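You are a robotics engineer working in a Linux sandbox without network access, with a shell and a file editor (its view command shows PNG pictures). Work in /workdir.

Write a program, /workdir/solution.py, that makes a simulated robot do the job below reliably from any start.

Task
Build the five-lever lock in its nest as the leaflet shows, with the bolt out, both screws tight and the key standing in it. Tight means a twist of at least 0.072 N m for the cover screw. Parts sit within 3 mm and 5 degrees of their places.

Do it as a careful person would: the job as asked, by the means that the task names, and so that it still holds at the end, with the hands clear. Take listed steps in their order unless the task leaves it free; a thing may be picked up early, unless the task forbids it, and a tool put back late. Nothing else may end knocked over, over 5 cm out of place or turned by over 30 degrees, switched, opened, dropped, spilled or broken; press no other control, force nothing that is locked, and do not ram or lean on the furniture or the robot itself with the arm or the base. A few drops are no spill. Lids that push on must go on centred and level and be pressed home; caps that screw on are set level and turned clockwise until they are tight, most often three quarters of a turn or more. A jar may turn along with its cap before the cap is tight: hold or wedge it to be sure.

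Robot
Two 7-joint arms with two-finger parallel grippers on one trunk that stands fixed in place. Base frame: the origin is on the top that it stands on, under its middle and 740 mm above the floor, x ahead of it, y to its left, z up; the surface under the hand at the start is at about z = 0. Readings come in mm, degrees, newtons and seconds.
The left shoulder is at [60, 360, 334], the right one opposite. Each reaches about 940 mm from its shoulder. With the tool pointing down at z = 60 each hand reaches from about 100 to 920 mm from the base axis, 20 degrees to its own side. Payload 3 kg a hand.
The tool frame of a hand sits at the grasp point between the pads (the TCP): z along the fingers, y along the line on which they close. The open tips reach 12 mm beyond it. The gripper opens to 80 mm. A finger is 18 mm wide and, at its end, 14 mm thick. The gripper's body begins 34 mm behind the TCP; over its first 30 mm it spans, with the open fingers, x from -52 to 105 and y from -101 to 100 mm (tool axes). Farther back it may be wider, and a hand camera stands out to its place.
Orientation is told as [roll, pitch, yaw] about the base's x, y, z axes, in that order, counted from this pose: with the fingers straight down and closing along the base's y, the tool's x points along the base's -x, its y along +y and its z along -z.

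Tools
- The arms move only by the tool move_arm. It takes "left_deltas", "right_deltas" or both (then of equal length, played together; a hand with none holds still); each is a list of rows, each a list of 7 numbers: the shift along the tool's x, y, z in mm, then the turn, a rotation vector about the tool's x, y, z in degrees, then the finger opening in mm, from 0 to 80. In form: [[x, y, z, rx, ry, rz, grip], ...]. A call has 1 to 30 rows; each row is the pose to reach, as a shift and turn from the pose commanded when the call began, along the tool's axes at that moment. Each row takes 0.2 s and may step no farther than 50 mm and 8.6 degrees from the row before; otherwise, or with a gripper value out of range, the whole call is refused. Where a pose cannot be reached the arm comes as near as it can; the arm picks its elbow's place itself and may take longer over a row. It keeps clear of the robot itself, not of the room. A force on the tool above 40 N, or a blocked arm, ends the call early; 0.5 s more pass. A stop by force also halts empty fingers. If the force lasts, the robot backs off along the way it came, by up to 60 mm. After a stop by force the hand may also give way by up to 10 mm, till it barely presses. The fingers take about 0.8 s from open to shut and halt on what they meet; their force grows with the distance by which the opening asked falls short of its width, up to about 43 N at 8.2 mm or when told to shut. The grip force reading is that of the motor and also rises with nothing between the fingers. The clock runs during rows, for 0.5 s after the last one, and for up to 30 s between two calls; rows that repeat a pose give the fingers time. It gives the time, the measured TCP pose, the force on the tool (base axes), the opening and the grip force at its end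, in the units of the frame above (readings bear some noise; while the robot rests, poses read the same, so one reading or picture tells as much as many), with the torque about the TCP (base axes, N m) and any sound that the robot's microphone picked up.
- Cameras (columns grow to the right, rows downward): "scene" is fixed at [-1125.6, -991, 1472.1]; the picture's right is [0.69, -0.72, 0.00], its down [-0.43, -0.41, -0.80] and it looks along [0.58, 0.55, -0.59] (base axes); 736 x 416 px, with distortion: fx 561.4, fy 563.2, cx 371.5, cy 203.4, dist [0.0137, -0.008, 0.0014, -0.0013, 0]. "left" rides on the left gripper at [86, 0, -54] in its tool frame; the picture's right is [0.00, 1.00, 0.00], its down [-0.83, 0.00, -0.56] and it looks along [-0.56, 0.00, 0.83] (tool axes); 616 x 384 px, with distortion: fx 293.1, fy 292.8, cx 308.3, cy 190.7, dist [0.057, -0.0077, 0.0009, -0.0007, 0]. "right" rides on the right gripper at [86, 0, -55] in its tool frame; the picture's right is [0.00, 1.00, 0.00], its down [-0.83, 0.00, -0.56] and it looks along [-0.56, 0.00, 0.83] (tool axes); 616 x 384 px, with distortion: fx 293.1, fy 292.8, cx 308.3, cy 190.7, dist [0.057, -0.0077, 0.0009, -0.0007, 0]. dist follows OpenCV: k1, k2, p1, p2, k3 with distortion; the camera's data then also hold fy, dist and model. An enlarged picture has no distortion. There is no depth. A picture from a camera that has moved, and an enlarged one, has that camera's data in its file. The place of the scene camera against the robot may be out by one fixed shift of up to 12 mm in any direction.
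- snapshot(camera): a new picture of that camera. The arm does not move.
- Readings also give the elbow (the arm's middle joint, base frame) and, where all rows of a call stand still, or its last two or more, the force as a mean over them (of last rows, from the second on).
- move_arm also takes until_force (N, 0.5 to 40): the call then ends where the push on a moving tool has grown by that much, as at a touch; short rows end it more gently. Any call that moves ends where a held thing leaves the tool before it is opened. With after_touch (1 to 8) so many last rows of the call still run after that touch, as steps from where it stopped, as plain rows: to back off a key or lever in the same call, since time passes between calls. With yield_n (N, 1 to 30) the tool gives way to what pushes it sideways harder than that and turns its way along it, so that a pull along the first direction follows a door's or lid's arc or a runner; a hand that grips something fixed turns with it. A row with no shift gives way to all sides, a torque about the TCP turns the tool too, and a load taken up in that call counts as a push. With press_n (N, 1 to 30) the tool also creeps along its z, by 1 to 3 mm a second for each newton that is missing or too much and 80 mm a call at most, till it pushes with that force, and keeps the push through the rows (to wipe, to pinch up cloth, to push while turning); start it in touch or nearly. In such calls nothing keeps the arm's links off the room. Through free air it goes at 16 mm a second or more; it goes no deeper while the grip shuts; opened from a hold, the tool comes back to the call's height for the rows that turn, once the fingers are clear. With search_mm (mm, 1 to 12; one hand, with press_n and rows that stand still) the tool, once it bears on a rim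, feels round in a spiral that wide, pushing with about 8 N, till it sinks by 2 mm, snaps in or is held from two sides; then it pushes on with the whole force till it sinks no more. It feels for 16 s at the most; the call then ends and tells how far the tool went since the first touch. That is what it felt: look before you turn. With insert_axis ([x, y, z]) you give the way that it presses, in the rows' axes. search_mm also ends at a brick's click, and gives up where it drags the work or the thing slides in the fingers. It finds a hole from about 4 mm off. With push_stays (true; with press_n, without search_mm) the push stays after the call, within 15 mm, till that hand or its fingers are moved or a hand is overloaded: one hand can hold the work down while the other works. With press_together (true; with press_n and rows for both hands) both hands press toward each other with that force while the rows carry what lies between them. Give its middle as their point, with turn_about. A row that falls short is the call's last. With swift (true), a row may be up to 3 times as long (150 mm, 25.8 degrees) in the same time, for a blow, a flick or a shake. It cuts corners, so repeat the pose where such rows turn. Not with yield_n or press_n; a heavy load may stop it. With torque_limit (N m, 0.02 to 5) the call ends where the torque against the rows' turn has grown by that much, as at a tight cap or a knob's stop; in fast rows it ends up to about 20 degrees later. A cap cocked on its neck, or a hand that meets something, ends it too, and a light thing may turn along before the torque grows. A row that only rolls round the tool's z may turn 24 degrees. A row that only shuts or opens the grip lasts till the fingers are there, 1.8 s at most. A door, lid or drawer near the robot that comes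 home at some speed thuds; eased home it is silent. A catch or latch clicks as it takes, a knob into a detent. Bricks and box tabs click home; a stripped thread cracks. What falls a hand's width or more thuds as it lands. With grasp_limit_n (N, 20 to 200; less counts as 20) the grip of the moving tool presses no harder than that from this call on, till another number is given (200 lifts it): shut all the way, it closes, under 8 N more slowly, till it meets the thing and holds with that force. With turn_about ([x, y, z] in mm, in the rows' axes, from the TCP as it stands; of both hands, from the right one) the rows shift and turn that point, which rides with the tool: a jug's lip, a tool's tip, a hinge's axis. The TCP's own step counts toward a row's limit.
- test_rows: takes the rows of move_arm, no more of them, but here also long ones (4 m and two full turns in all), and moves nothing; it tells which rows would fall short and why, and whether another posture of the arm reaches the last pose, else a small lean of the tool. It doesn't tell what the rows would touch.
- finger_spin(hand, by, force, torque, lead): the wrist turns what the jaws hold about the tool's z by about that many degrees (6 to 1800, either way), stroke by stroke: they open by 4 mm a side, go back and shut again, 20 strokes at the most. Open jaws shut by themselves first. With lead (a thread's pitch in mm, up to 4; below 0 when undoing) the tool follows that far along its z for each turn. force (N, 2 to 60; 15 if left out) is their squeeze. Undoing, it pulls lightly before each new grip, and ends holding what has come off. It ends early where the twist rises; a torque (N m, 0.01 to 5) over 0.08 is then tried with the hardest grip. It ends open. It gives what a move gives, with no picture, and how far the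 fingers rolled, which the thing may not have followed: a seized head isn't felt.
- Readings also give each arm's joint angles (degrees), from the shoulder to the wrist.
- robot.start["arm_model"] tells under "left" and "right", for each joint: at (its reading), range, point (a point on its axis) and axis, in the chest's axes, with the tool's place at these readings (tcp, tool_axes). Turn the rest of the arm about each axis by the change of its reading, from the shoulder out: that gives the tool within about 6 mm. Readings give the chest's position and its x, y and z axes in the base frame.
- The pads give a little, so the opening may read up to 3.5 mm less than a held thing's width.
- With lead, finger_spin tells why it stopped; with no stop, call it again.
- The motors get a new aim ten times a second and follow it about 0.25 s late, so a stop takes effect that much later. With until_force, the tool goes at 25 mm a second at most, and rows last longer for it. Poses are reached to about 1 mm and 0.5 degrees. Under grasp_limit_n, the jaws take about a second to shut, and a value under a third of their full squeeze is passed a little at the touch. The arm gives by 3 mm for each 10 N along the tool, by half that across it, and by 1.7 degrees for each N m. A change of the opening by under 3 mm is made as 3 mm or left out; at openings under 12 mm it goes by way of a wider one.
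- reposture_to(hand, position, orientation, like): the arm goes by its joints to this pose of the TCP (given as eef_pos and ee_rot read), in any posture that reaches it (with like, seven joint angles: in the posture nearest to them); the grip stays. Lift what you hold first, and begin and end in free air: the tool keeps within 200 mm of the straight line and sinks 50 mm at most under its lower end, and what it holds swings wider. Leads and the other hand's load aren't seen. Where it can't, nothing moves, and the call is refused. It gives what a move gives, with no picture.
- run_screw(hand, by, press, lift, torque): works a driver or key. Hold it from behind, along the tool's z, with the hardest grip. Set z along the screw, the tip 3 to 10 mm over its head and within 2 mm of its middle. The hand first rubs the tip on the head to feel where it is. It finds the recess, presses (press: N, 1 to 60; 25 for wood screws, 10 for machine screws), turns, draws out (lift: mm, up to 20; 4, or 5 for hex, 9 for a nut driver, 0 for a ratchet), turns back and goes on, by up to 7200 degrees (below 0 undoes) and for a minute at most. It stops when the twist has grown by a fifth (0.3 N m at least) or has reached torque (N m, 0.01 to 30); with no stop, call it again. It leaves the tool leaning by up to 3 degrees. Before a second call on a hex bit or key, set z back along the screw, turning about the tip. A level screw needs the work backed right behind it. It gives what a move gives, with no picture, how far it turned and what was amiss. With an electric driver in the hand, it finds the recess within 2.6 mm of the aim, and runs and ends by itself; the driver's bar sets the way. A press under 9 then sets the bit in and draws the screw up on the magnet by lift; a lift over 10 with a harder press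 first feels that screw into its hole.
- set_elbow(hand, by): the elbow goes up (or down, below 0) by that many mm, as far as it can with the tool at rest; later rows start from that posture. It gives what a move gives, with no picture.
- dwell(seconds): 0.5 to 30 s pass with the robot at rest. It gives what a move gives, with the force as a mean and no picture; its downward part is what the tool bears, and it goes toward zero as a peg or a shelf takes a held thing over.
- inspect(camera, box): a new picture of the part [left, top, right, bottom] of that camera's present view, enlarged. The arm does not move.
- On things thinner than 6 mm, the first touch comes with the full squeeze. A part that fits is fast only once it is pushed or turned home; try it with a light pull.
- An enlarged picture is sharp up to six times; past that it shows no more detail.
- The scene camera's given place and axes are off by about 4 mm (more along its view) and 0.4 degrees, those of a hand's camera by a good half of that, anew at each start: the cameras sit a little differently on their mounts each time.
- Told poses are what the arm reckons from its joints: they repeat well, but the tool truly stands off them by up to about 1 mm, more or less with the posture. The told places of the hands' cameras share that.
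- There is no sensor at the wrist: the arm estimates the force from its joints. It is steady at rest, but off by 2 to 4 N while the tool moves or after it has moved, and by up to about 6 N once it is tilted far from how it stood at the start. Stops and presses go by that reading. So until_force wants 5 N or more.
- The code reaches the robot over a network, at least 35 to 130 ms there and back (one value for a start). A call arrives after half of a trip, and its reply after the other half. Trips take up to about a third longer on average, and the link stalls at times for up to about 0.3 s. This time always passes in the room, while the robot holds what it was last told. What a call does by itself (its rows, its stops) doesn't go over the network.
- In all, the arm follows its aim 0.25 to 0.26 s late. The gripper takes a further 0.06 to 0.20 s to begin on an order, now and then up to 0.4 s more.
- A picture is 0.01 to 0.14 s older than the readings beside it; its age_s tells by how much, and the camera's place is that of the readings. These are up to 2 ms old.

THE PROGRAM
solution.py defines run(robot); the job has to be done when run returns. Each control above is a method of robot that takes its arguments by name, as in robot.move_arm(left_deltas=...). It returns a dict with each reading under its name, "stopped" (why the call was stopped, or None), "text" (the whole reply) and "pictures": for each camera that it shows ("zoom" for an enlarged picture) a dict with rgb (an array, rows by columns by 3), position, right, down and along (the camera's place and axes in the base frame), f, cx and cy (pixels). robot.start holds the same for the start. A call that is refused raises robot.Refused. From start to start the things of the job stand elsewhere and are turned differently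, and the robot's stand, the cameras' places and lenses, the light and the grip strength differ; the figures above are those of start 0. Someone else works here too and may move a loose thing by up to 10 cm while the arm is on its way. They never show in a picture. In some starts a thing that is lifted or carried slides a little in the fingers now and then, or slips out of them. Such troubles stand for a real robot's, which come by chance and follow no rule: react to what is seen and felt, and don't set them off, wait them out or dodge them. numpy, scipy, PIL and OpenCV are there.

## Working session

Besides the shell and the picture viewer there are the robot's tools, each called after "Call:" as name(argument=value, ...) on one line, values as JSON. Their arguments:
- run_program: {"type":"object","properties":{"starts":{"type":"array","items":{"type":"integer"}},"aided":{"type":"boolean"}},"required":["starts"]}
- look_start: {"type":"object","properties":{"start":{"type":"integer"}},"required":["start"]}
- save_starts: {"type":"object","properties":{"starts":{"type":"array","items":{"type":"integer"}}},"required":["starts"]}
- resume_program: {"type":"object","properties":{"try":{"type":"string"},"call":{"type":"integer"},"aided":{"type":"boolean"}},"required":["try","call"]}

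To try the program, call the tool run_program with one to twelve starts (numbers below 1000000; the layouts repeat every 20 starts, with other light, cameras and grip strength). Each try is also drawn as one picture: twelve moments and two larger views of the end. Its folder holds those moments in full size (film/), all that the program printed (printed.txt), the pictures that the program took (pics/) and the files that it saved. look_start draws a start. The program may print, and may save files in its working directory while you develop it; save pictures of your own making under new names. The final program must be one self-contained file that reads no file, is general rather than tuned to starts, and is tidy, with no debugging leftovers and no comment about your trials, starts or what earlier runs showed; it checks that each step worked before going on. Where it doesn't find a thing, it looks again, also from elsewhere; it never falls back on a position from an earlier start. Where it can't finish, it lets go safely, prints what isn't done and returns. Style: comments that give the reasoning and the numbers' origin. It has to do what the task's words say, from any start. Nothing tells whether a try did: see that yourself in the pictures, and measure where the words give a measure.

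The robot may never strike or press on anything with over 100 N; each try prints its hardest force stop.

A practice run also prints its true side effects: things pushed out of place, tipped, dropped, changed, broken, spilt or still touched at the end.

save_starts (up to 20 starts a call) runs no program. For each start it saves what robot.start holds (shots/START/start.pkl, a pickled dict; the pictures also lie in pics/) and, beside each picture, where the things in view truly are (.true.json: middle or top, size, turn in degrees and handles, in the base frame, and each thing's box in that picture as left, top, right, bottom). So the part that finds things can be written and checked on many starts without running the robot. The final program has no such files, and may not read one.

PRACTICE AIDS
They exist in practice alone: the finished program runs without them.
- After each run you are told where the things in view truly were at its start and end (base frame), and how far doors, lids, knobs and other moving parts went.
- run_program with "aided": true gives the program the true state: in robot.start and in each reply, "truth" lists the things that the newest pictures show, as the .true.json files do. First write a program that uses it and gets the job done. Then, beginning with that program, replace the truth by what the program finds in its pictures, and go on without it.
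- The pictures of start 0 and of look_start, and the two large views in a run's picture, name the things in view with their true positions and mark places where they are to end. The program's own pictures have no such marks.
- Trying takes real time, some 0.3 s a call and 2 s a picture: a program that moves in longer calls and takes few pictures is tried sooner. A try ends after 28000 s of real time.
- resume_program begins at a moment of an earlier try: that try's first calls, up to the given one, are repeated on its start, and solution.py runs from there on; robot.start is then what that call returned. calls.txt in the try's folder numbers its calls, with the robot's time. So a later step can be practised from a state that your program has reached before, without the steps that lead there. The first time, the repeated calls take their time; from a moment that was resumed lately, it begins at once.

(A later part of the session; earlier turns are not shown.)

```bash
cd /workdir; cat src/60_find.py
```

```text
# ----------------------------------------------------------------------------------------------
# The workplace: getting about and finding things
# ----------------------------------------------------------------------------------------------

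LYING = (3, 3, 0.7, 0.25, 0.25, 5)  # the arm's own error leaves the bench's height and tilt a little open
ANYHOW = (3, 3, 4, 8, 8, 5)
SEEN = 0.5  # true fits show 0.6 to 0.95 of the expected edges, false ones under 0.45
CERTAIN = 1.4  # a merit (0 to 2) that false fits hardly reach even in a wide search


class Workplace:
    def __init__(self, robot):
        self.hands = self.left, self.right = Hand(robot, 'left'), Hand(robot, 'right')
        self.leaflet, self.carton = Thing('leaflet', LEAFLET, 8), Thing('carton', CARTON, 4)
        self.nest, self.case = Thing('nest', NEST), Thing('case', CASE, 2.5)
        self.rack, self.block = Thing('rack', RACK), Thing('key block', BLOCK, 2.5)
        self.driver = Thing('screwdriver', DRIVER, rests=[shift(z=6) @ turn(ry=87)])
        self.bolt, self.levers, self.curtain, self.cover, self.screws, self.key = lock_parts()
        self.parts = [self.bolt, *self.levers, self.curtain, self.cover, *self.screws, self.key]
        self.feet = [Thing('arm', ARM_FOOT, pose=shift(*hand.shoulder[:2]) @ shift(-10)) for hand in self.hands]
        self.tall = [self.leaflet, self.carton, Thing('mast', MAST, pose=np.eye(4)), *self.feet]
        self.room = Room([*self.tall, self.nest, self.case, self.rack, self.block, self.driver, *self.parts])
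        self.done = set()  # the parts that are in the lock
        self.sightings = []  # all poses at which the case has been seen

    # -- getting about

    def way(self, hand, A, B, opening):
        """Poses from A up, across as low as is clear, and down to B; None if there is no way.

        A load travels low, so that it comes to no harm if it slips.
        """
        low, wanted = (min(A[2, 3], B[2, 3]), 10) if hand.part else (70, 25)

        def wall_room(sag):
            return min(35, *(self.room.to_walls(hand.body(T, opening)) for T in hand.arc_way(A, B, low, 60, sag))) - sag / 3

        sag = max(range(0, 201, 25), key=wall_room)
        for room, top in ((wanted, low + 160), (3, 450)):
            for height in np.arange(low, top, 12):
                across = hand.arc_way(A, B, height, 20, sag)
                if all(self.room.clearance(hand.body(T, opening), hand.part) >= room for T in across):
                    return hand.arc_way(A, B, height, 25 if hand.part else 40, sag)
        return None

    def elbow_room(self, hand, joints):
        return Room((self.leaflet, self.carton), self.room.corner).clearance(hand.links(joints))

    def awkwardness(self, hand, joints):
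        """0 with the elbow straight above the arm and the links clear of everything; 1 is uneasy."""
        _, shoulder, _, elbow, wrist, _, _ = hand.arm.place(joints)[1]
        across = np.cross(wrist - shoulder, Z)
        aside = (elbow - shoulder) @ across / np.linalg.norm(across)
        spare = np.minimum(joints - hand.arm.limits[:, 0], hand.arm.limits[:, 1] - joints)
        return (aside / 110) ** 2 + np.maximum(0, 5 - spare).sum() / 5 + max(0, 20 - self.elbow_room(hand, joints)) / 7

    def easiest(self, hand, joints, poses):
        """The joints' track through these poses and its awkwardness, after a change of posture at the first if that pays."""
        def tried(start, effort):
            track = hand.arm.follow(start, poses)
            return max(self.awkwardness(hand, q) for q in track[::-2]) + (track[-1][2] / 70) ** 2 + effort, track

        options = [tried(joints, 0)]
        for third in (0, -25, 25, -50, 50):
            if min(cost for cost, _ in options) > (1.2 if hand.part else 0.6):
                start = hand.arm.swivelled(joints, third)
                # On the way there the tool strays by about 10 mm for 40 degrees of joint 3.
                strays = [hand.arm.place(q)[0] for q in np.linspace(joints, start, 5)]
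                room = min(self.room.clearance(hand.body(T, hand.opening), hand.part) for T in strays[1:4])
                if apart(strays[-1], strays[0])[0] < 1 and room > 5:
                    options.append(tried(start, 0.3))
        return min(options, key=lambda option: option[0])

    def limber(self, hand, poses):
        """Give the arm, in free air, the posture from which it gets through these poses most easily.

        Returns whether it is at ease then.
        """
        cost, track = self.easiest(hand, hand.joints, [hand.aim, *poses])
        if track[0] is not hand.joints:
            q = hand.joints  #DEV
            hand.reposture(track[0], hand.aim)
            log('   limber', hand.side, '%.1f' % cost, q.round(), hand.joints.round(), 'REFUSED' if abs(hand.joints - track[0]).max() > 12 else '')  #DEV
        elif cost > 1.5: log('   awkward', hand.side, '%.1f' % cost, hand.joints.round())  #DEV
        return cost < 1.5 and abs(hand.joints - track[0]).max() < 12

    def travel(self, hand, target, opening=None):
        """Bring the tool to the target by a clear way, mending the arm's posture as it drifts."""
        opening = hand.opening if opening is None else opening
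        across = self.way(hand, hand.aim, target, max(opening, hand.opening))
        if across is None:
            raise Trouble('there is no clear way for the %s hand' % hand.side)
        pace = 25 if hand.part else 45
        up = steps(hand.aim, across[0], pace) + [across[0]]  # a repeated row keeps the arm from cutting the corner
        poses = up + [T for A, B in zip(across, across[1:]) for T in steps(A, B, 48, 8.4)]
        poses += [across[-1]] + steps(across[-1], target, pace)
        openings = [hand.opening] * len(up) + [opening] * (len(poses) - len(up))
        while poses:
            n = 8 if self.limber(hand, poses) else 4  # a few rows at a time: the controller also swerves from the other arm
            track = hand.arm.follow(hand.joints, [hand.aim, *poses[:n]])
            room = [self.elbow_room(hand, joints) for joints in track]
            if min(room) < min(0, room[0] - 2):  # nothing would stop a forearm that hits a wall
                raise Trouble('there is no room for the %s elbow' % hand.side)
            if not hand.play(poses[:n], openings[:n]):
                raise Trouble('the %s arm was stopped on its way' % hand.side)
            if abs(track[-1] - hand.joints).max() > 12: log('   foretold', track[-1].round(), hand.joints.round())  #DEV
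            poses, openings = poses[n:], openings[n:]

    def unwind(self, hand):
        """Bring an arm that can't rise at ease, as when its wrist has flipped over, back to its usual posture."""
        usual = np.array([-hand.sign * hand.polar(hand.aim)[0], -20, 0, 140, 0, 60, -45])
        goal = hand.arm.place(usual)[0]
        if self.easiest(hand, hand.joints, [hand.aim, *hand.arc_way(hand.aim, goal, goal[2, 3], 40)])[0] < 2.5:
            return
        for dz in range(0, 151, 30):
            swing = np.linspace(hand.arm.follow(hand.joints, [hand.aim, raised(hand.aim, dz)])[-1], usual, 16)
            if all(self.room.clearance(hand.body(hand.arm.place(q)[0], hand.opening)) > 22 and self.elbow_room(hand, q) > 0 for q in swing):
                q = hand.joints  #DEV
                hand.rise(dz, 30)
                hand.reposture(usual, goal)
                log('   unwind', hand.side, dz, q.round(), hand.joints.round())  #DEV
                return

    def park(self, hand):
        """The left hand waits high up, since a wall stands at its side; the right one swings outward."""
        home = tool_pose((370, 400, 480)) if hand is self.left else tool_pose((340, -830, 430), yaw=-55)
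        if apart(hand.aim, home)[0] > 20:
            self.travel(hand, home, 80)

    def alone(self, hand):
        self.park(self.right if hand is self.left else self.left)

    def crowding(self, hand, T):
        """0 away from the robot itself.

        The controller keeps a wrist about 250 mm from the other arm's shoulder, and the middles of the
        camera and of the hand's two ends 136 mm from the axis of an arm's foot.
        """
        other = self.right if hand is self.left else self.left
        bulges = apply(T, [(86, 0, -72), (0, -78, -60), (0, 78, -60)])
        if any(np.hypot(*(bulges - foot.pose[:3, 3])[:, :2].T).min() < 138 for foot in self.feet):
            return math.inf
        return max(0, 260 - np.linalg.norm(apply(T, (0, 0, -207)) - other.shoulder)) / 10

    def reaches(self, hand, targets, opening):
        """Whether the empty hand gets to the first of these poses and on through the others."""
        across = self.way(hand, hand.aim, targets[0], max(opening, hand.opening))
        if across is None:
            return False
        cost, track = self.easiest(hand, hand.joints, [hand.aim, *across, targets[0]])
        if cost > 2.5 + self.awkwardness(hand, hand.joints) or self.easiest(hand, track[-1], targets)[0] > 2.5:
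            log('   uneasy', hand.side, '%.1f' % cost, track[-1].round())  #DEV
            return False
        self.alone(hand)
        return hand.can_follow(across[::3] + across[-1:] + list(targets))

    def vantage(self, place, distance):
        """Bring a camera over this place, with room for a step aside; return its hand."""
        options = []
        for hand, pitch, yaw, more in itertools.product(self.hands, (25, 5), (0, 45, -45, 90, -90), (0, 90)):
            T = tool_pose((0, 0, 0), pitch=pitch, yaw=yaw)
            # The middle of what the fingers leave free lies 25 degrees from the tool's z.
            T[:3, 3] = place - apply(T, hand.mount[:3, 3] + (distance + more) * turn(ry=-25)[:3, 2])
            cost = hand.strain(T) + (25 - pitch) / 15 + abs(yaw) / 60 + more / 40 + apart(hand.aim, T)[0] / 200
            options.append((cost, hand, T))
        for cost, hand, T in sorted(options, key=lambda option: option[0]):
            poses = [T, T @ shift(y=70)]
            if cost < math.inf and all(self.room.clearance(hand.body(P, 80)) > 15 for P in poses) and self.reaches(hand, poses, 80):
                with contextlib.suppress(Trouble):
                    self.travel(hand, T, 80)
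                    return hand
        return None

    # -- finding

    @staticmethod
    def peaks(thing, sight, rests, mask, keep):
        """The best (score, pose) of a thing in the area (x0, x1, y0, y1) of a view, at any heading."""
        shape, cell, (view, (x0, x1, y0, y1)), peaks = thing.shape, thing.cell, sight, []
        nx, ny = (math.ceil(side / min(220 * cell, 320)) for side in (x1 - x0, y1 - y0))
        dx, dy = (x1 - x0) / nx, (y1 - y0) / ny
        for i, j, rest in itertools.product(range(nx), range(ny), rests):
            T = shift(*(np.array([x0 + (i + 0.5) * dx, y0 + (j + 0.5) * dy]) - apply(rest, shape.ball[0])[:2])) @ rest
            peaks += scan(view, shape, spun(shape, T, cell), max(dx, dy) / 2 + 5, cell, keep, mask)
        return sorted(peaks, key=lambda peak: -peak[0])

    def sweep(self, thing, sights, screens, rests=None, keep=3):
        """Search whole areas of views for a thing that lies as usual; return fits, the best first."""
        shape, cell, fits = thing.shape, thing.cell, []
        peaks = [(*peak, sight[0]) for sight in sights
                 for peak in self.peaks(thing, sight, rests or thing.rests[:1], sight[0].unexplained(screens), keep)]
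        for score, T, view in sorted(peaks, key=lambda peak: -peak[0])[:keep]:
            fine = max(cell / 2.5, 0.8)
            T = scan(view, shape, spun(shape, T, fine, math.degrees(2.5 * cell / shape.ball[1])), 3 * cell, fine, 1)[0][1]
            fit = refine([view], shape, T, (cell, cell, 0.1, 0.1, 0.1, 2), np.multiply((2, 1.2, 0.8, 0.5), max(fine, 1)), screens)
            fit.merit = score + fit.quality
            if thing.matches(view, fit.pose):
                fits.append(fit)
        return sorted(fits, key=lambda fit: -fit.merit)

    @staticmethod
    def near(view, thing, guesses, reach, spread, sweep, screens, keep=6):
        """Fit the thing within reach mm of the guessed poses, turned by up to sweep degrees."""
        shape, cell = thing.shape, max(thing.cell / 2.5, 1 / view.scale(guesses[0][:3, 3]))
        starts = guesses[:1]
        for group in filter(None, (guesses[:2], guesses[2:])):  # the likeliest two must not be crowded out
            peaks = scan(view, shape, [U for T in group for U in spun(shape, T, cell, sweep)], reach, cell, keep)
            starts += [T for score, T in peaks if score > 0.7 * peaks[0][0]]
        fits = [thing.fit([view], T, spread, screens) for T in starts]
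        return best(fit for fit in fits if thing.matches(view, fit.pose))

    def closer(self, hand, thing, guesses, reach, spread=LYING, sweep=8, screens=None):
        """Take an enlarged picture and fit the thing near the guessed poses."""
        view = hand.look(np.concatenate([apply(T, thing.shape.points[::5]) for T in guesses]), reach)
        screens = self.room.screens(thing) if screens is None else screens
        fit = self.near(view, thing, guesses, reach, spread, sweep, screens)
        keep(view, thing.name, fit, screens)  #DEV
        return fit

    def stereo(self, hand, part, first, doubt=12):
        """Add a view from the hand's new place to the first fit, whose height may be off by doubt mm.

        Returns None if the part isn't there.
        """
        shape, middle = part.shape, part.shape.ball[0]
        ray = apply(first.pose, middle) - first.views[0].eye[:3, 3]
        guesses = [shift(*(ray * dz / ray[2])) @ first.pose for dz in sorted(np.arange(-doubt, doubt + 0.1, 0.75), key=abs)]
        view = hand.look(np.concatenate([apply(T, shape.points) for T in guesses[-2:]]), 6)
        views, screens = first.views + [view], self.room.screens(part)
        T = part.tidied(max(guesses, key=lambda T: part.likeness(view, T)))
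        about = frame(apply(T, middle))
        fit = part.fit(views, T, ANYHOW, screens)
        # Small tilts are measured poorly, and a part lies flat more likely than not.
        up = max((rest[2, :3] for rest in part.rests), key=lambda up: up @ T[2, :3])
        flat = about @ frame(axes=Rotation.align_vectors([Z], [T[:3, :3] @ up])[0].as_matrix()) @ inv(about) @ T
        flat = part.fit(views, flat, (2, 2, 2, 0.25, 0.25, 4), screens)
        fit = flat if flat.quality > fit.quality - 0.04 else fit
        keep(view, part.name + ' stereo', fit, screens, 'flat' if fit is flat else 'TILTED (flat %.2f)' % flat.quality)  #DEV
        if fit.quality < SEEN or self.is_other(part, fit.pose, 6):
            return None
        # Two views tell the height to 0.9 mm, what it lies on to 0.6 mm; and nothing is sunk into what it lies on.
        gap, ray = self.room.gap_under(part, fit.pose), apply(fit.pose, middle) - view.eye[:3, 3]
        error = min(0, apply(fit.pose, shape.points)[:, 2].min() + 0.8)
        if fit is flat and -8 < gap < 2.5:
            error = min(0.65 * gap, gap + 0.9)
        fit.pose = part.tidied(shift(*(-error * ray / ray[2])) @ fit.pose)
        return fit

    def beneath(self, part):
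        """The levers that this lever lies on."""
        points = apply(part.pose, part.shape.points[::5]) - 2 * Z
        return [other for other in self.levers if part in self.levers and other is not part and other.pose is not None
                and other.shape.distance(apply(inv(other.pose), points)).min() < 1]

    def accept(self, part, fit):
        """Note where a part is, and with the same pictures also the loose levers under it."""
        part.pose, part.sure = fit.pose, True
        for other in set(self.beneath(part)) - self.done:
            screens = self.room.screens(other)
            mask = fit.views[-1].between_edges([(part.shape, part.pose)])
            peaks = scan(fit.views[-1], other.shape, spun(other.shape, other.pose, 0.6, 15), 12, 0.6, 5, mask)
            under = best(other.fit(fit.views, T, (2, 2, 0.5, 0.2, 0.2, 3), screens) for T in [other.pose] + [T for _, T in peaks])
            keep(fit.views[-1], other.name + ' under', under, screens, 'change %s' % to_six(inv(other.pose) @ under.pose))  #DEV
            if under.quality > SEEN:
                other.pose = under.pose

    def in_lock(self, T):
        return np.linalg.norm((T - self.case.pose)[:2, 3]) < 62

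    def case_view(self, hand):
        view = hand.look(apply(self.case.pose, self.case.shape.points), 4)
        view.screens += [(hand.part.shape, view.tool @ hand.held)] if hand.part else []
        return view

    def refit_case(self, hand, *earlier):
        """Measure the case in the posture at hand, since the arm's error differs by up to 2 mm; return the change.

        The fit starts from the middle of all sightings, so that errors don't add up from one to the next.
        """
        usual = np.median(self.sightings, 0)
        usual = frame(usual[:3, 3]) @ turn(rz=heading(usual))
        shape, views = self.case.shape, [*earlier, self.case_view(hand)]
        screens = self.room.screens(self.case, self.nest, hand.part)
        guesses = [T for view in views for _, T in scan(view, shape, [usual], 3.5, 0.6, 1)] + [usual]
        fit = best(refine(views, shape, T, (1, 1, 0.4, 0.1, 0.1, 0.2), (1.2, 0.8, 0.5, 0.35, 0.3), screens) for T in guesses)
        for view in earlier: keep_all(view, 'case first', [(shape, fit.pose, (0, 255, 0), screens)], screens)  #DEV
        keep(views[-1], 'case', fit, screens, 'change %s' % to_six(inv(self.case.pose) @ fit.pose))  #DEV
        self.sightings.append(fit.pose if fit.quality > SEEN + 0.1 else usual)
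        change = self.sightings[-1] @ inv(self.case.pose)
        self.case.pose = self.nest.pose = self.sightings[-1]
        for part in self.done:
            part.pose = change @ part.pose
        return change

    def screw_guesses(self, sight, part):
        """Screws mirror the bench, so from afar they show as small bright spots rather than by their outline."""
        (view, (x0, x1, y0, y1)), guesses = sight, []
        for strength, (x, y, z) in spots(view, self.room.screens(part)):
            if strength > 0.12 and x0 < x < x1 and y0 < y < y1:  # it may lie on another part
                ray = view.eye[:3, 3] - (x, y, z)
                place = self.room.first_hit((x, y, 0) + 36 * ray / ray[2], (x, y, 0), part)
                guesses.append(shift(*place) @ shift(*-apply(part.rests[0], SCREW.ball[0])[:2]) @ part.rests[0])
                log('  spot %.2f' % strength, place)  #DEV
        return guesses

    def is_other(self, part, T, within):
        """Whether a screw found at T is likely to be the other one, or one of those that fix things to the bench."""
        others = [screw.middle() for screw in self.screws if screw is not part and screw.pose is not None]
        others += [apply(thing.pose, P) for thing in self.room.things if thing.pose is not None for P in thing.shape.fixings]
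        return part in self.screws and any(np.hypot(*(P - apply(T, SCREW.ball[0]))[:2]) < within for P in others)

    def survey(self):
        """Look over the whole bench from high up."""
        ahead = []
        for hand in self.hands:
            hand.go(raised(hand.aim, 420 - hand.aim[2, 3]))  # above the leaflet, wherever it stands
        for hand in self.hands:
            hand.go(tool_pose((380, 280 * hand.sign, 420), pitch=-5))
            ahead.append((hand.picture((0, 0), hand.picture_size), (380, 760, *sorted((-50 * hand.sign, 600 * hand.sign)))))
        for hand, y in zip(self.hands, (110, -220)):  # here each camera sees what the other's fingers hide
            hand.go(tool_pose((365, y, 400), pitch=34))
            if not hand.calibrate():
                hand.go(tool_pose((400, y, 400)))
                hand.calibrate()
                hand.go(tool_pose((365, y, 400), pitch=34))
        for view, _ in ahead:
            view.eye = view.tool @ view.hand.mount
        left, right = self.left.panorama(), self.right.panorama()
        sights = [(left, (20, 600, -55, 560)), (right, (20, 600, -600, -55))]
        crossed = [(right, (20, 600, -55, 250)), (left, (20, 600, -360, -55))]

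        def note(thing, *choices, on=None, **options):
            """Search these sets of views in turn; return the hand that saw the thing."""
            for choice in choices:
                fits = self.sweep(thing, choice, self.room.screens(thing, on), **options)
                if fits: log('  survey', thing.name, to_six(fits[0].pose), 'merit %.2f q %.2f' % (fits[0].merit, fits[0].quality))  #DEV
                if fits and fits[0].merit > 0.85:
                    thing.pose, thing.sure = fits[0].pose, True
                    return fits[0].views[0].hand
            return None

        note(self.leaflet, ahead[:1], ahead[1:], sights)
        note(self.carton, ahead[1:], ahead[:1])
        hand = note(self.nest, sights, crossed)
        fit = hand and self.closer(hand, self.case, [self.nest.pose, self.nest.pose @ turn(rz=180)], 6, sweep=2)
        if not fit or fit.quality < SEEN:
            raise Trouble('the case was not found')
        self.case.pose = self.nest.pose = fit.pose
        self.room.corner = fit.pose @ ROOM_CORNER
        self.sightings.append(fit.pose)
        if note(self.rack, sights, crossed):
            outline = apply(self.rack.pose, RACK.points)
            area = np.c_[outline.min(0), outline.max(0)][:2].ravel()
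            for lever in self.levers:
                note(lever, [(left, area)], [(right, area)], on=self.rack, rests=[shift(z=12)], keep=6)
        note(self.cover, sights, crossed)
        hand = note(self.block, sights, crossed)
        if hand:  # the key stands at one end of its block, 3 mm above the bench
            fits = [self.closer(hand, self.key, [self.block.pose @ turn(rz=a) @ shift(25.5, 2, 3)], 6, (2, 2, 1, 2, 2, 3), 5) for a in (0, 180)]
            if best(fits).quality > SEEN:
                self.key.pose, self.key.sure = best(fits).pose, True
        note(self.driver, sights, ahead)
        note(self.bolt, sights, crossed, ahead)
        note(self.curtain, sights, crossed)
        for choice in (sights, crossed):
            guesses = [(T, sight[0].hand) for sight in choice for T in self.screw_guesses(sight, self.screws[1])]
            for T, hand in sorted(guesses, key=lambda guess: apart(guess[0], self.case.pose)[0]):
                screw = next((screw for screw in self.screws if screw.pose is None), None)
                if screw and not self.is_other(screw, T, 12):
                    fit = self.closer(hand, screw, [T], 9, sweep=180)
                    if fit and fit.quality > SEEN + 0.03:
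                        screw.pose, screw.sure = screw.tidied(fit.pose), True
        for view in (left, right): keep_all(view, 'panorama', self.room.screens())  #DEV

    # -- finding a part that is lost

    def variants(self, view, part, T):
        """Poses that look much like T in this view: tilted, and down on the bench or up on the lock."""
        middle = apply(T, part.shape.ball[0])
        ray = middle - view.eye[:3, 3]
        if part in self.screws:
            poses = [frame(middle) @ turn(ry=a) @ frame(-SCREW.ball[0]) for a in (77, 0, 20, 38, 56, 100, 180)]
        else:
            tilts = [(0, 0)] + [tilt for a, n in ((14, 6), (30, 8), (46, 12)) for tilt in arc(0, 0, a, n=n)]
            poses = [frame(middle) @ turn(*tilt) @ frame(-middle) @ T for tilt in tilts]
        return [shift(*(ray * (z - apply(U, part.shape.points)[:, 2].min()) / ray[2])) @ U for U in poses for z in (4, 26)]

    def pictured(self, part, fit):
        """Whether a fit has a tall thing behind it, such as the leaflet, which shows all the parts."""
        middle, view = apply(fit.pose, part.shape.ball[0]), fit.views[0]
        ray = middle - view.eye[:3, 3]
        return view.screened((middle + ray * (5 - middle[2]) / ray[2])[None], Room(self.tall).screens())[0]

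    def ranked(self, part, fits):
        """The fits that are worth a second look, the best first and one for each place.

        A false fit borrows most of its edges from other things, so those count for less; but not
        at the part's own place, where it lines up with them.
        """
        fits = [fit for fit in fits if fit and fit.quality > 0.35 and not self.is_other(part, fit.pose, 5) and not self.pictured(part, fit)]
        for fit in fits:
            view = fit.views[0]
            u, v = view.project(apply(fit.pose, part.shape.points[view.visible(part.shape, fit.pose)])).round().astype(int).T
            own = view.between_edges(self.room.screens(part))[v, u].sum() / max(len(u), 1)
            near_home = np.linalg.norm(apply(fit.pose - part.resting(self.case.pose), part.shape.ball[0])[:2]) < 8
            fit.credit = fit.merit * (1 if near_home else min(1, 0.3 + own))
        kept = []
        for fit in sorted(fits, key=lambda fit: -fit.credit):
            if all(np.linalg.norm(apply(fit.pose - other.pose, part.shape.ball[0])[:2]) > 5 for other in kept):
                kept.append(fit)
        return kept

    def candidates(self, part, sight, screens):
        """Fits of a part that may lie anyhow, and on anything, in one area of a view."""
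        view, (x0, x1, y0, y1) = sight
        small, middle = part in self.screws, part.shape.ball[0]
        guesses = self.screw_guesses(sight, part)[:2] if small else []
        rests = [raised(rest, z) for rest in part.rests for z in (3, 26)]
        mask = view.between_edges(self.room.screens(part)) & view.unexplained(screens)
        for _, T in self.peaks(part, sight, rests, mask, 8):
            crowd = sum(np.linalg.norm(apply(T - U, middle)[:2]) < 0.4 * part.shape.ball[1] + 3 for U in guesses)
            if crowd < 2 - small and len(guesses) < 6 + 6 * small:
                guesses.append(T)
        guesses.insert(2, part.resting(self.case.pose))
        if part.pose is not None:  # it may have dropped straight down
            guesses.insert(2, raised(part.pose, 4 - apply(part.pose, part.shape.points)[:, 2].min()))
        fits = []
        for T in guesses:
            x, y, _ = apply(T, middle)
            if x0 - 30 < x < x1 + 30 and y0 - 30 < y < y1 + 30 and not self.is_other(part, T, 6):
                poses = self.variants(view, part, T)
                poses = [T, poses[0], poses[-1]] if small else poses
                fits += self.ranked(part, [self.near(view, part, poses, 7, ANYHOW, 180 if small else 12, screens, 3)])
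                if fits and fits[-1].credit > CERTAIN + 0.1:
                    break
        return self.ranked(part, fits)

    def look_round(self, part, place, reaches):
        """Search for a part within so many mm of this place; return the best fit from two views, or None."""
        hand = self.vantage(place, 2.3 * max(reaches))
        if hand is None:
            return None
        # Till two views tell the part's height, there is no knowing what else could hide it.
        tall, fits = Room(self.tall).screens(), []
        for reach in reaches:
            view = hand.look([place], reach + part.shape.ball[1] / 2)
            sight = view, np.repeat(place[:2], 2) + (-reach, reach, -reach, reach)
            keep_round(sight, part, self.room.screens(part))  #DEV
            for fit in self.candidates(part, sight, tall)[:3]:
                poses = [fit.pose, *self.variants(view, part, fit.pose)]
                fits = self.ranked(part, [*fits, self.closer(hand, part, poses, 7, ANYHOW, 180 if part in self.screws else 6, tall)])
                if fits and fits[0].credit > CERTAIN:
                    break
            if fits and fits[0].credit > CERTAIN:
                break
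        if fits:
            hand.go(hand.aim @ shift(y=70))
        fits = self.ranked(part, [self.stereo(hand, part, fit, 30) for fit in fits[:3] if fit.credit > 0.7 * fits[0].credit])
        log('  look_round', *['%.2f' % fit.credit for fit in fits])  #DEV
        if fits and self.in_lock(fits[0].pose):
            self.refit_case(hand)
        return fits[0] if fits else None

    def locate(self, part):
        """Find a part again: near where it was (it may have been moved by 100 mm), else anywhere.

        A doubtful fit is taken only if nothing better shows elsewhere.
        """
        start = self.case.middle() if part.pose is None else part.middle()
        places = [np.array([x, self.case.pose[1, 3] + y, 10.0]) for x in (170, 400) for y in (-400, -150, 100, 350)]
        rounds = [(place, (140,)) for place in sorted(places, key=lambda place: np.linalg.norm(place - start))]
        if part.pose is not None:
            rounds.insert(0, (np.r_[start[:2], 10], (45, 125)))
        fits = []
        for i, (place, reaches) in enumerate(rounds):
            fits = sorted(filter(None, [*fits, self.look_round(part, place, reaches)]), key=lambda fit: -fit.credit)
            if fits and fits[0].credit > CERTAIN - 0.15 - 0.08 * i:
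                break
        if not fits:
            part.pose, part.sure = None, False
            raise Trouble('the %s was not found' % part.name)
        self.accept(part, fits[0])
```

```bash
cd /workdir; cat dev/devkit.py; cat dev/l.sh dev/s.sh; awk '{print}' runs/061_start177/log.txt | cut -c1-210 | tail -90
```

```text
# ---- development helpers (never part of the final program)
import pickle, os, time
np.set_printoptions(precision=2, suppress=True, linewidth=200)
_n, _clock = [0], [0]
_print = print
def log(*a):
    with open('log.txt', 'a') as f: _print('%6.1f' % _clock[0], *a, file=f)
def print(*a):
    log('>>', *a)
    if not str(a[0]).startswith('done:'): _print(*a)
def overlay(view, items, S=1):
    im = cv2.resize(view.rgb[..., ::-1], None, fx=S, fy=S, interpolation=cv2.INTER_CUBIC)
    for it in items:
        shape, T = it[:2]; col = it[2] if len(it) > 2 else (0, 255, 0)
        k = view.visible(shape, T, it[3] if len(it) > 3 else ())
        for u, v in view.project(apply(T, shape.points[k])):
            cv2.circle(im, (int(round(((u + .5) * S - .5) * 16)), int(round(((v + .5) * S - .5) * 16))), 9, col, -1, cv2.LINE_AA, 4)
    return im
def _name(name):
    _n[0] += 1
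    return '%03d_%s' % (_n[0], name.replace(' ', '_'))
def _shape_names():
    return {id(v): k for k, v in [*globals().items(), *LEVERS.items()] if isinstance(v, Shape)}
def keep_all(view, name, items, screens=()):
    name = _name(name); names = _shape_names()
    cv2.imwrite(name + '.jpg', overlay(view, items), [1, 90])
    pickle.dump(dict(pic=dict(png=cv2.imencode('.png', view.rgb)[1], f=view.focal, cx=view.centre[0], cy=view.centre[1]), eye=view.eye, tool=view.tool, gap=view.gap,
                     poses=[(names.get(id(it[0])), it[1]) for it in items], screens=[(names.get(id(s)), T) for s, T in screens]), open(name + '.pkl', 'wb'))
    return name
def keep(view, name, fit, screens, note=''):
    name = keep_all(view, name, [(fit.shape, fit.pose, (0, 255, 0), screens)] if fit else [], screens)
    log('  ', name, *(['q %.2f' % fit.quality, to_six(fit.pose)] if fit else ['NONE']), note)
def keep_image(name, im): cv2.imwrite(_name(name) + '.png', np.clip(im, 0, 255).astype(np.uint8))
def extra(r):
    return [l[:160] for l in r['text'].split('\n') if not l.startswith(('left_', 'right_', 'chest', 'time_s', 'left joints', 'right joints', 'hardest press', 'stops so far'))]
def show(h, tag):
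    log(tag, h.side, h.pose[:3, 3].round(1), 'miss', h.pose[:3, 3] - h.aim[:3, 3], 'F', h.reply[h.side + '_wrist_force'], 'gap', h.gap, h.reply[h.side + '_grasp_force'], 'q', np.round(h.joints).astype(int), extra(h.reply))
def checkpoint(job, name):
    log('cpu %.0f' % time.process_time())

ONLY, DROPS, AREA, TIGHTEN = None, {}, (95, 115), True
def skipped(part): return ONLY is not None and not any(w in part.name for w in ONLY)
_drops = collections.Counter(); _rng = [None]
def practice(job, part, task):
    if task == 'tighten' and not TIGHTEN:
        job.todo.pop(0); return True
def practice_drop(job, part, plan):
    """practice only: let the part fall somewhere round the lock"""
    n = next((n for w, n in DROPS.items() if w in part.name), 0)
    hand = plan.hand
    if _drops[part.name] >= n or not job.in_lock(plan.goal): return
    if _rng[0] is None: _rng[0] = np.random.default_rng(int(abs(hand.mount[0, 3]) * 1e4))
    rng = _rng[0]
    for _ in range(30):
        T = between(hand.aim, plan.goal @ inv(hand.held), rng.uniform(0.4, 1))
        place = job.case.pose[:3, 3] + rng.uniform(-1, 1, 3) * (*AREA, 0)
        T = shift(*(place - apply(T @ hand.held, part.shape.ball[0]))) @ T
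        while job.room.clearance(hand.body(T, hand.gap), part) < 10 or job.room.clearance(hand.body(shift(-15) @ T, hand.gap), part) < 10: T = raised(T, 3)
        T = raised(T, rng.uniform(0, 12))
        if hand.strain(T) < 1 and T[2, 3] < 160: break
    else: return
    _drops[part.name] += 1
    job.travel(hand, T)
    step = 10 * turn(rz=rng.uniform(0, 360))[:3, 0]
    part.pose, part.sure, hand.part = hand.pose @ hand.held, False, None
    log('  PRACTICE DROP', part.name, to_six(inv(job.case.pose) @ part.pose))
    job.tried.clear()
    hand.play([T, shift(*step) @ T, shift(*2 * step) @ T], max(hand.gap + 7, 14))
    raise Trouble('practice drop of the %s' % part.name)

_truth = {}
def note_truth(reply):
    got = collections.defaultdict(list)
    for t in reply.get('truth') or []: got[t['name']].append(np.array(t['centre'], float))
    for k, v in got.items(): _truth[k] = (_clock[0], v)
def true_middles(part):
    word = {'bolt': 'deadbolt', 'cover': 'lock cover', 'key': 'lever key', 'curtain': 'keyhole curtain'}.get(part.name)
    word = word or ('cover screw' if 'screw' in part.name else part.name.replace(' ', '-dot '))
    t, v = _truth.get(word, (0, []))
    return v if _clock[0] - t < 1e-6 or t >= _last_drop[0] else []
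_last_drop = [0]
def keep_round(sight, part, screens):
    name = keep_all(sight[0], 'round ' + part.name, [], screens)
    d = pickle.load(open(name + '.pkl', 'rb')); d.update(area=sight[1], truth=true_middles(part), last=part.pose); pickle.dump(d, open(name + '.pkl', 'wb'))
    log('  ', name, 'truth', *true_middles(part))
def watch_finder():
    """practice only: compare the finder with the truth, and help it out"""
    locate = Workplace.locate
    def checked(self, part):
        _last_drop[0] = _clock[0]; t0 = time.process_time()
        try: locate(self, part)
        except Trouble: pass
        truth = true_middles(part)
        if not truth:
            log('  FINDER no truth')
            if part.pose is None: raise Trouble('not found')
            return
        off = 999 if part.pose is None else min(np.linalg.norm(part.middle() - c) for c in truth)
        log('  FINDER', 'ok' if off < 8 else 'FAILED', part.name, '%.1f' % off, 'truth', *truth, 'cpu %.0f' % (time.process_time() - t0))
        if off >= 8:
            c = min(truth, key=lambda c: np.linalg.norm(c - self.case.middle()))
            part.pose = None
            if not self.look_round(part, c, (16,), 110): raise Trouble('not found even with help')
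    Workplace.locate = checked
def go_on_after_failures():
    build_in = Job.build_in
    def lenient(self, part, task):
        try: build_in(self, part, task)
        except Trouble as t:
            print('GAVE UP', t)
            if part.pose is None: part.pose = shift(900)
    Job.build_in = lenient
#!/bin/bash
# l.sh run from to [width]
awk -v a=${2:-0} -v b=${3:-1e9} '$1>=a && $1<=b' /workdir/runs/$1/log.txt | grep -v -E "settle|cpu |  stroke" | sed -e 's/  */ /g; s/\[ /[/g; s/ \]/]/g' -e "s/'head pan, tilt: \[[-0-9., ]*\]',\?//; s/ \[\]$//" -e 's/stopped in row \([0-9]*\) ([a-z]* hand): the force on the tool changed.*/TOUCH row \1/; s/; another posture of the arm reaches the last pose/;AP/; s/ (1 is at the shoulder)//; s/[a-z]* hand would fall short://; s/the arm would meet/meets/; s/ and [0-9.]* degrees//; s/; no clear posture.*//; s/ score [0-9.]*$//; s/ slid q.*//' | cut -c1-${4:-190}
#!/bin/bash
# s.sh run from to [pattern] : very compact log
/workdir/dev/l.sh $1 ${2:-0} ${3:-1e9} 230 | grep -E "${4:-stereo|>>|plan|drag |grip|look_round|DROP|test|uneasy|placed|seat}" | sed 's/ lever//; s/_lever//; s/hold //; s/ q \[.*//; s/ cost.*room/ room/; s/ miss.*gap/ gap/; s/ off \[.*gap/ gap/; s/ row [0-9, ]*(/ (/' | cut -c1-${5:-135}
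 166.4       settle [ 1.71 -0.56  0.68]
 169.2    ! right [ 181.2 -319.9   23. ] miss [-1.31  0.55  2.58] F [0.1, 3.3, -1.2] gap 79.9 0.1 q [ 12  19   1 165   5  49   0] ["stopped in row 7 (right hand): the force on the tool changed by as much as was
 169.2   pressed right [ 181.2 -319.9   23. ] miss [0. 0. 0.] F [0.1, 3.3, -1.2] gap 79.9 0.1 q [ 12  19   1 165   5  49   0] ["stopped in row 7 (right hand): the force on the tool changed by as much as was ask
 171.9   slid right [ 181.5 -284.1   21.4] miss [ 0.3 -0.2 -0.1] F [0.4, 1.7, -4.2] gap 79.9 0.1 q [ 14  20   6 163  11  50   2] []
 176.7    021_round_screw_2 truth
 176.7   spot 0.16 [ 182.23 -362.69    0.  ]
 176.7    022_screw_2 q 0.68 [ 182.41 -362.72    6.12 -103.34   18.33  127.88] 
 181.1    023_screw_2_stereo q 0.66 [ 182.53 -362.65    2.62 -101.95   17.58  128.18] flat
 181.1   look_round 1.45
 181.1   plan screw 2 left hold (0, 0, 1.5) pitch -15 yaw -178 -> -30 lean 15 cost 20.9 room 1.6 2.4 [ 313.29 -271.9     4.5    20.13   75.12  -25.31]
 197.5    test left left hand would fall short: row 12, 13, 14, 15, 16, 17, 18, 21, 22, 23, 24, 25, 26, 27, 28 (row 12: the arm would meet the other arm; short by 68.0 mm and 10.0 degrees; another posture of th
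 197.5    test left left hand would fall short: row 12, 13, 14, 15 (row 12: the arm would meet the other arm; short by 68.0 mm and 10.0 degrees; no clear posture reaches the last pose from here)
 197.5   plan screw 2 left hold (0, 0, 1.5) pitch -15 yaw -178 -> -30 lean 15 cost 23.1 room 1.6 2.4 [ 313.29 -271.9     4.5    20.13   75.12  -25.31]
 197.5    test left left hand would fall short: row 12, 13, 14, 15, 16, 17, 18, 21, 22, 23, 24, 25, 26, 27, 28 (row 12: the arm would meet the other arm; short by 68.0 mm and 10.0 degrees; another posture of th
 197.5    test left left hand would fall short: row 12, 13, 14, 15 (row 12: the arm would meet the other arm; short by 68.0 mm and 10.0 degrees; no clear posture reaches the last pose from here)
 197.5    test left left hand would fall short: row 11, 12 (row 11: the arm would meet the other arm; short by 38.0 mm and 2.0 degrees; another posture of the arm reaches the last pose)
 197.5   drag screw 2 left [27.   46.77  0.  ] from [ 207.67 -317.86   23.5 ] yaw -30 lean 32 80
 217.7    limber left 0.6 [ -6. -27.  13. 133.   6.  80.  -2.] [ 10. -26.   0. 133.   1.  80.   3.] 
 229.1   pressed left [ 207.8 -319.1   21.4] miss [ 0.13 -1.24  1.81] F [-1.7, -1.2, 7.1] gap 79.7 0.2 q [58 72 27 54 -4 81 44] []
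 232.9   slid left [ 234.8 -272.4   19.4] miss [ 0.   -0.07 -0.5 ] F [-2.7, -2.3, 2.4] gap 79.7 0.0 q [50 64 28 72 -5 74 42] []
 237.4    024_round_screw_2 truth
 237.4   spot 0.17 [ 184.16 -353.51    0.  ]
 237.4    025_screw_2 q 0.72 [ 184.05 -353.52    4.39  -98.07   26.42  118.01] 
 241.9    026_screw_2_stereo q 0.71 [ 183.96 -353.43    3.76  -96.01   26.05  120.61] flat
 241.9   look_round 1.49
 241.9   plan screw 2 left hold (0, 0, 1.5) pitch -15 yaw 172 -> 150 lean 15 cost 19.6 room 1.9 2.4 [ 306.71 -268.1     4.5   -96.17   25.77  120.91]
 241.9    test left left hand would fall short: row 4, 5, 6, 7, 8, 9, 10, 11, 12, 13, 14, 15, 16, 17 (row 4: the arm would meet the other arm; short by 2.0 mm and 8.0 degrees; another posture of the arm reaches
 241.9    test left left hand would fall short: row 4, 5, 6, 7, 8, 9, 10, 11, 12, 13 (row 4: the arm would meet the other arm; short by 2.0 mm and 8.0 degrees; no clear posture reaches the last pose from here; 
 241.9   plan screw 2 left hold (0, 0, 1.5) pitch -15 yaw 172 -> 150 lean 15 cost 21.3 room 1.9 2.4 [ 306.71 -268.1     4.5   -96.17   25.77  120.91]
 241.9    test left left hand would fall short: row 4, 5, 6, 7, 8, 9, 10, 11, 12, 13, 14, 15, 16, 17 (row 4: the arm would meet the other arm; short by 2.0 mm and 8.0 degrees; another posture of the arm reaches
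 241.9    test left left hand would fall short: row 4, 5, 6, 7, 8, 9, 10, 11, 12, 13 (row 4: the arm would meet the other arm; short by 2.0 mm and 8.0 degrees; no clear posture reaches the last pose from here; 
 241.9   drag screw 2 left [46.77 27.    0.  ] from [ 187.01 -307.69   23.76] yaw 0 lean 46 80
 269.8    limber left 0.3 [47. 39. 28. 86.  7. 67. 68.] [68. 36.  1. 85. 24. 71. 58.] 
 275.9   pressed left [ 187.5 -308.4   22.6] miss [0. 0. 0.] F [-2.2, 1.2, 7.5] gap 79.7 0.2 q [62 61 10 74 36 69 48] []
 279.7   slid left [ 234.  -280.6   18.8] miss [-0.27  0.8  -2.3 ] F [-2.1, -1.2, 0.8] gap 79.7 0.2 q [58 60  8 76 35 71 44] []
 283.5    ! left [ 244.3 -358.9  206.7] miss [-0.23 -0.72 -2.96] F [-2.4, -1.0, 1.8] gap 79.7 0.1 q [69 50  2 61 22 79 64] []
 283.5    027_round_screw_2 truth
 283.5   spot 0.16 [ 187.32 -350.41    0.  ]
 283.5    028_screw_2 q 0.70 [ 187.27 -350.6     3.2   -90.63   38.16  114.46] 
 288.3    029_screw_2_stereo q 0.72 [ 187.13 -350.58    3.67  -89.38   34.16  112.33] flat
 288.3   look_round 1.51
 288.3   plan screw 2 left hold (0, 0, 1.5) pitch -15 yaw 160 -> 150 lean 15 cost 20.0 room 1.9 2.4 [ 306.71 -268.1     4.5   -96.17   25.77  120.91]
 288.3    test left left hand would fall short: row 4, 5, 6, 7, 8, 9, 10, 11, 12, 13, 14, 15 (row 4: the arm would meet the other arm; short by 8.0 mm and 12.0 degrees; another posture of the arm reaches the la
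 288.3    test left left hand would fall short: row 4, 5, 6, 7, 8, 9, 10, 11, 12, 13 (row 4: the arm would meet the other arm; short by 8.0 mm and 12.0 degrees; no clear posture reaches the last pose from here;
 288.3   plan screw 2 left hold (0, 0, 1.5) pitch -15 yaw 160 -> 150 lean 15 cost 21.7 room 1.9 2.4 [ 306.71 -268.1     4.5   -96.17   25.77  120.91]
 288.3    test left left hand would fall short: row 4, 5, 6, 7, 8, 9, 10, 11, 12, 13, 14, 15 (row 4: the arm would meet the other arm; short by 8.0 mm and 12.0 degrees; another posture of the arm reaches the la
 288.3    test left left hand would fall short: row 4, 5, 6, 7, 8, 9, 10, 11, 12, 13 (row 4: the arm would meet the other arm; short by 8.0 mm and 12.0 degrees; no clear posture reaches the last pose from here;
 288.3   drag screw 2 left [46.77 27.    0.  ] from [ 194.92 -300.46   23.91] yaw -8 lean 39 80
 317.3    ! left [ 195.3 -301.3   22.9] miss [ 0.38 -0.84  2.18] F [-3.2, -0.4, 4.1] gap 79.7 0.0 q [65 59  7 74 30 69 45] ["stopped in row 9 (left hand): the force on the tool changed by as much as was asked; 
 317.3   pressed left [ 195.3 -301.3   22.9] miss [0. 0. 0.] F [-3.2, -0.4, 4.1] gap 79.7 0.0 q [65 59  7 74 30 69 45] ["stopped in row 9 (left hand): the force on the tool changed by as much as was asked; the 
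 321.1   slid left [ 242.1 -273.5   21.3] miss [ 0.03  0.8  -0.1 ] F [-2.1, -1.6, 3.3] gap 79.7 0.1 q [62 58  6 77 29 70 42] []
 325.7    030_round_screw_2 truth
 325.7   spot 0.17 [ 189.36 -349.68    0.  ]
 325.7    031_screw_2 q 0.73 [ 188.66 -349.72    8.7   -88.5    37.68  109.83] 
 331.0    032_screw_2_stereo q 0.74 [ 188.52 -349.31    3.65  -86.42   37.45  108.6 ] flat
 331.0   look_round 1.55
 331.0   drag screw 2 left [36.  0.  0.] from [ 196.26 -299.23   23.9 ] yaw -8 lean 39 80
 355.0       settle [-0.94 -0.43  0.2 ]
 358.5    ! left [ 195.9 -300.1   23.7] miss [ 0.29 -0.56  3.26] F [-1.4, 0.2, 4.9] gap 79.7 0.0 q [64 59  8 74 29 70 46] ["stopped in row 9 (left hand): the force on the tool changed by as much as was asked; t
 358.5   pressed left [ 195.9 -300.1   23.7] miss [0. 0. 0.] F [-1.4, 0.2, 4.9] gap 79.7 0.0 q [64 59  8 74 29 70 46] ["stopped in row 9 (left hand): the force on the tool changed by as much as was asked; the c
 361.3   slid left [ 231.6 -299.3   21.9] miss [-0.3  0.8 -0.3] F [-3.5, -1.4, 1.6] gap 79.7 0.0 q [62 62  7 69 28 73 46] []
 365.8    033_round_screw_2 truth
 365.8   spot 0.18 [ 193.95 -350.83    0.  ]
 365.8    034_screw_2 q 0.71 [ 194.11 -351.81    4.27  -87.55   42.57  104.1 ] 
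 370.5    035_screw_2_stereo q 0.65 [ 194.03 -351.45    2.63  -83.7    40.31  105.15] flat
 370.5   look_round 1.41
 370.5   drag screw 2 left [-27.    46.77   0.  ] from [ 206.46 -302.13   23.5 ] yaw -15 lean 32 80
 394.9       settle [ 0.06 -1.23  0.4 ]
 398.0    ! left [ 206.1 -302.3   23.5] miss [-0.41  0.7   3.23] F [-3.8, 0.9, 3.5] gap 79.7 0.2 q [64 59 11 73 18 68 46] ["stopped in row 8 (left hand): the force on the tool changed by as much as was asked; t
 398.0   pressed left [ 206.1 -302.3   23.5] miss [0. 0. 0.] F [-3.8, 0.9, 3.5] gap 79.7 0.2 q [64 59 11 73 18 68 46] ["stopped in row 8 (left hand): the force on the tool changed by as much as was asked; the c
 401.8   slid left [ 179.6 -255.    21.7] miss [ 0.5   0.53 -0.3 ] F [-0.5, -3.0, 1.6] gap 79.7 0.1 q [63 50 12 91 20 60 44] []
 403.3    test left left hand would fall short: row 1, 2, 3, 4 (row 1: the arm would meet the robot's body; short by 54.0 mm and 0.0 degrees; another posture of the arm reaches the last pose)
 403.3    limber left 0.6 [57. 49. 18. 92. 15. 60. 47.] [57. 49. 18. 92. 15. 60. 47.] 
 405.1    ! left [ 179.2 -255.2   66.1] miss [-138.54 -108.24 -128.71] F [-1.1, -1.9, 1.7] gap 79.7 0.0 q [47 50 30 93  4 60 54] ["left hand out of reach, approached as far as the arm can: row 1 (row 1: the arm
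 405.1 >> the left arm was stopped on its way
 407.1    ! left [ 179.4 -255.4   66. ] miss [  0.2  -0.2 -45.1] F [-0.7, -2.2, 2.1] gap 79.7 0.0 q [47 50 30 93  4 60 54] ['left hand out of reach, approached as far as the arm can: row 1 (row 1: the arm would
 407.1    test left left hand would fall short: row 1, 2, 3, 4 (row 1: the arm would meet the other arm; short by 64.0 mm and 0.0 degrees; another posture of the arm reaches the last pose)
 408.4    ! left [ 179.4 -255.4   66. ] miss [-138.53 -108.6  -128.81] F [-0.7, -2.3, 2.0] gap 79.7 0.0 q [47 50 30 93  4 60 54] ['left hand out of reach, approached as far as the arm can: row 1 (row 1: the arm
 408.4 >> the left arm was stopped on its way
 410.3    ! left [ 179.4 -255.4   66. ] miss [  0.  -0. -45.] F [-0.7, -2.3, 2.0] gap 79.7 0.0 q [47 50 30 93  4 60 54] ['left hand out of reach, approached as far as the arm can: row 1 (row 1: the arm would me
 410.3    test left left hand would fall short: row 1, 2, 3, 4 (row 1: the arm would meet the other arm; short by 64.0 mm and 0.0 degrees; another posture of the arm reaches the last pose)
 411.6    ! left [ 179.3 -255.4   66. ] miss [-138.63 -108.6  -128.81] F [-0.7, -2.2, 2.0] gap 79.7 0.1 q [47 50 30 93  4 60 54] ['left hand out of reach, approached as far as the arm can: row 1 (row 1: the arm
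 411.6 >> the left arm was stopped on its way
 413.5    ! left [ 179.3 -255.4   66. ] miss [  0.  -0. -45.] F [-0.7, -2.3, 2.0] gap 79.7 0.0 q [47 50 30 93  4 60 54] ['left hand out of reach, approached as far as the arm can: row 1 (row 1: the arm would me
 413.5 >> GAVE UP could not put in the screw 2
 413.5 >> done: put in the screw 2
 413.5 ===== tighten screw 1 t 413.5
 413.5 cpu 180
 413.5 ===== tighten screw 2 t 413.5
 413.5 cpu 180
```

```bash
cd /workdir; ls runs/061_start177 | grep -E "jpg|png" | head -60 | tr '\n' ' '; cat dev/p8.py; cat dev/fake.py; grep -n "ARM_FOOT\|^BLOCK\|^SCREW\|^HEAD" -A3 src/20_shapes.py | head -70
```

```text
001_case.jpg 002_key.jpg 003_key.jpg 004_screw_1.jpg 005_screw_2.jpg 006_panorama.jpg 007_panorama.jpg 008_cover.jpg 009_cover_stereo.jpg 010_case_first.jpg 011_case.jpg 012_cover_held.jpg 013_case.jpg 014_cover.jpg 015_screw_1.jpg 016_screw_1_stereo.jpg 017_case_first.jpg 018_case.jpg 019_screw_1_held.jpg 020_screw_1.jpg 021_round_screw_2.jpg 022_screw_2.jpg 023_screw_2_stereo.jpg 024_round_screw_2.jpg 025_screw_2.jpg 026_screw_2_stereo.jpg 027_round_screw_2.jpg 028_screw_2.jpg 029_screw_2_stereo.jpg 030_round_screw_2.jpg 031_screw_2.jpg 032_screw_2_stereo.jpg 033_round_screw_2.jpg 034_screw_2.jpg 035_screw_2_stereo.jpg film.png exec(open('dev/fake.py').read())
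def tell(part):
    t=time.time(); goals=job.spare_goals(part,part.flats,part.goals(job.case.pose))
    for gs in (part.goals(job.case.pose),goals):
        print('  ',[(plan.hand.side,plan.hold.skew,plan.hold.width,plan.pitch,round(heading(G@DOWN)),round(plan.cost,1)) for plan,G,P in itertools.islice((w for i,w in enumerate(job.plans(part,gs)) if i%4==0),4)],'%.0f s'%(time.time()-t))
    points = apply(part.pose, part.shape.points); top = points[np.argmax(points[:, 2] - 0.3 * np.hypot(*(points - part.middle())[:, :2].T))]
    p=list(itertools.islice(job.presses(part,top),50)); print('  ',len(p),[(h.side,round(heading(T@DOWN)),round(lean(T@DOWN)),o) for h,T,o in p[:12]],'%.0f s'%(time.time()-t))
for n,six in ((17,[182.4,-365,4.5,-101.2,18.8,127.2]),(17,[180.4,-366,4.5,-101.2,18.8,127.2]),(13,[241.07,-355.34,4.22,-49.39,65.34,62.04]),(16,[222.01,-282.04,4.33,36.65,70.69,-46.08])):
    job=job_of(n); s=job.screws[0]; s.pose=s.tidied(from_six(six)); print(n)
    job.cover.pose=None; job.bolt.pose=None; job.curtain.pose=None; job.case.shape=SHUT_CASE; tell(s)
job=job_of(1); tell(job.cover)
exec(open('/workdir/dev/lib.py').read())
class Fake:
    Refused=KeyError
    def __init__(s,n): s.start=loadp(f'/workdir/shots/{n}/start.pkl')
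def job_of(n):
    job=Job(Fake(n)); screws=list(job.screws)
    extra=[dict(name='lock case',centre=(303,{15:98,17:-52}[n],0),yaw=-90)] if n in (15,17) else []
    for t in truth_of(n)+extra:
        c,a,name=np.array(t['centre'],float),t['yaw'],t['name']
        T=frame((c[0],c[1],0))@turn(rz=a)
        if name=='lock case':
            job.case.pose=job.nest.pose=T; job.room.corner=T@ROOM_CORNER; job.rack.pose=shift(3,255)@T; job.block.pose=shift(-40,-345)@T
        elif name=='deadbolt': job.bolt.pose=T
        elif name.endswith('dot lever'): next(l for l in job.levers if l.colour==name.split('-')[0]).pose=T@shift(22.5,-5.5,12)
        elif 'curtain' in name: job.curtain.pose=T@shift(0,1.95)
        elif name=='lock cover': job.cover.pose=T
        elif name=='lever key': job.key.pose=T@shift(0,0,3)
        elif name=='cover screw' and screws:
            s=screws.pop(0); s.pose=frame((c[0],c[1],c[2]-4))@turn(rz=a+180)@shift(3.5)@s.rests[0]
        elif name=='leaflet': job.leaflet.pose=T@turn(rz=90)
        elif name=='stock carton': job.carton.pose=T
        elif 'screwdriver' in name: job.driver.pose=T@turn(rz=180)@shift(-102)@job.driver.rests[0]
    return job
def job_from(f, layout, name):
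    """the job as it stood at a kept picture; name: the part that was fitted in it"""
    job=Job(Fake(layout)); v=loadv(f); left=list(v.scr)
    part=next(p for p in job.parts if p.name==name)
    for thing in job.room.things:
        if thing is part: thing.pose=v.poses[0][1]; continue
        i=next((i for i,(s,T) in enumerate(left) if s is thing.shape),None)
        if i is not None: thing.pose=left.pop(i)[1]
    job.room.corner=job.case.pose@ROOM_CORNER
    job.done={p for p in job.parts if p is not part and p.pose is not None and job.in_lock(p.pose)}
    return job,part
334:ARM_FOOT, MAST = post_shape((106, 15), (92, 30), (82, 140), (65, 400)), post_shape((46, 40), (22, 300))
335-BOLT, BOLT_HEAD, CURTAIN = bolt_shape(), bolt_head_shape(), curtain_shape()
336-COVER, SHUT_CASE = cover_shape(Shape(1.0)), shut_case_shape()
337:SCREW, HEAD, KEY, DRIVER = screw_shape(), screw_shape(shank=False), key_shape(), driver_shape()
338-# In the leaflet's order, steps 3 to 7, lowest first.
339-CUTS = {'red': (1.15, -2.9), 'green': (4.7, 3.05), 'white': (2.35, -1.45), 'blue': (0.0, 1.55), 'black': (3.55, 0.05)}
340-LEVERS = {colour: lever_shape(*cut) for colour, cut in CUTS.items()}
```

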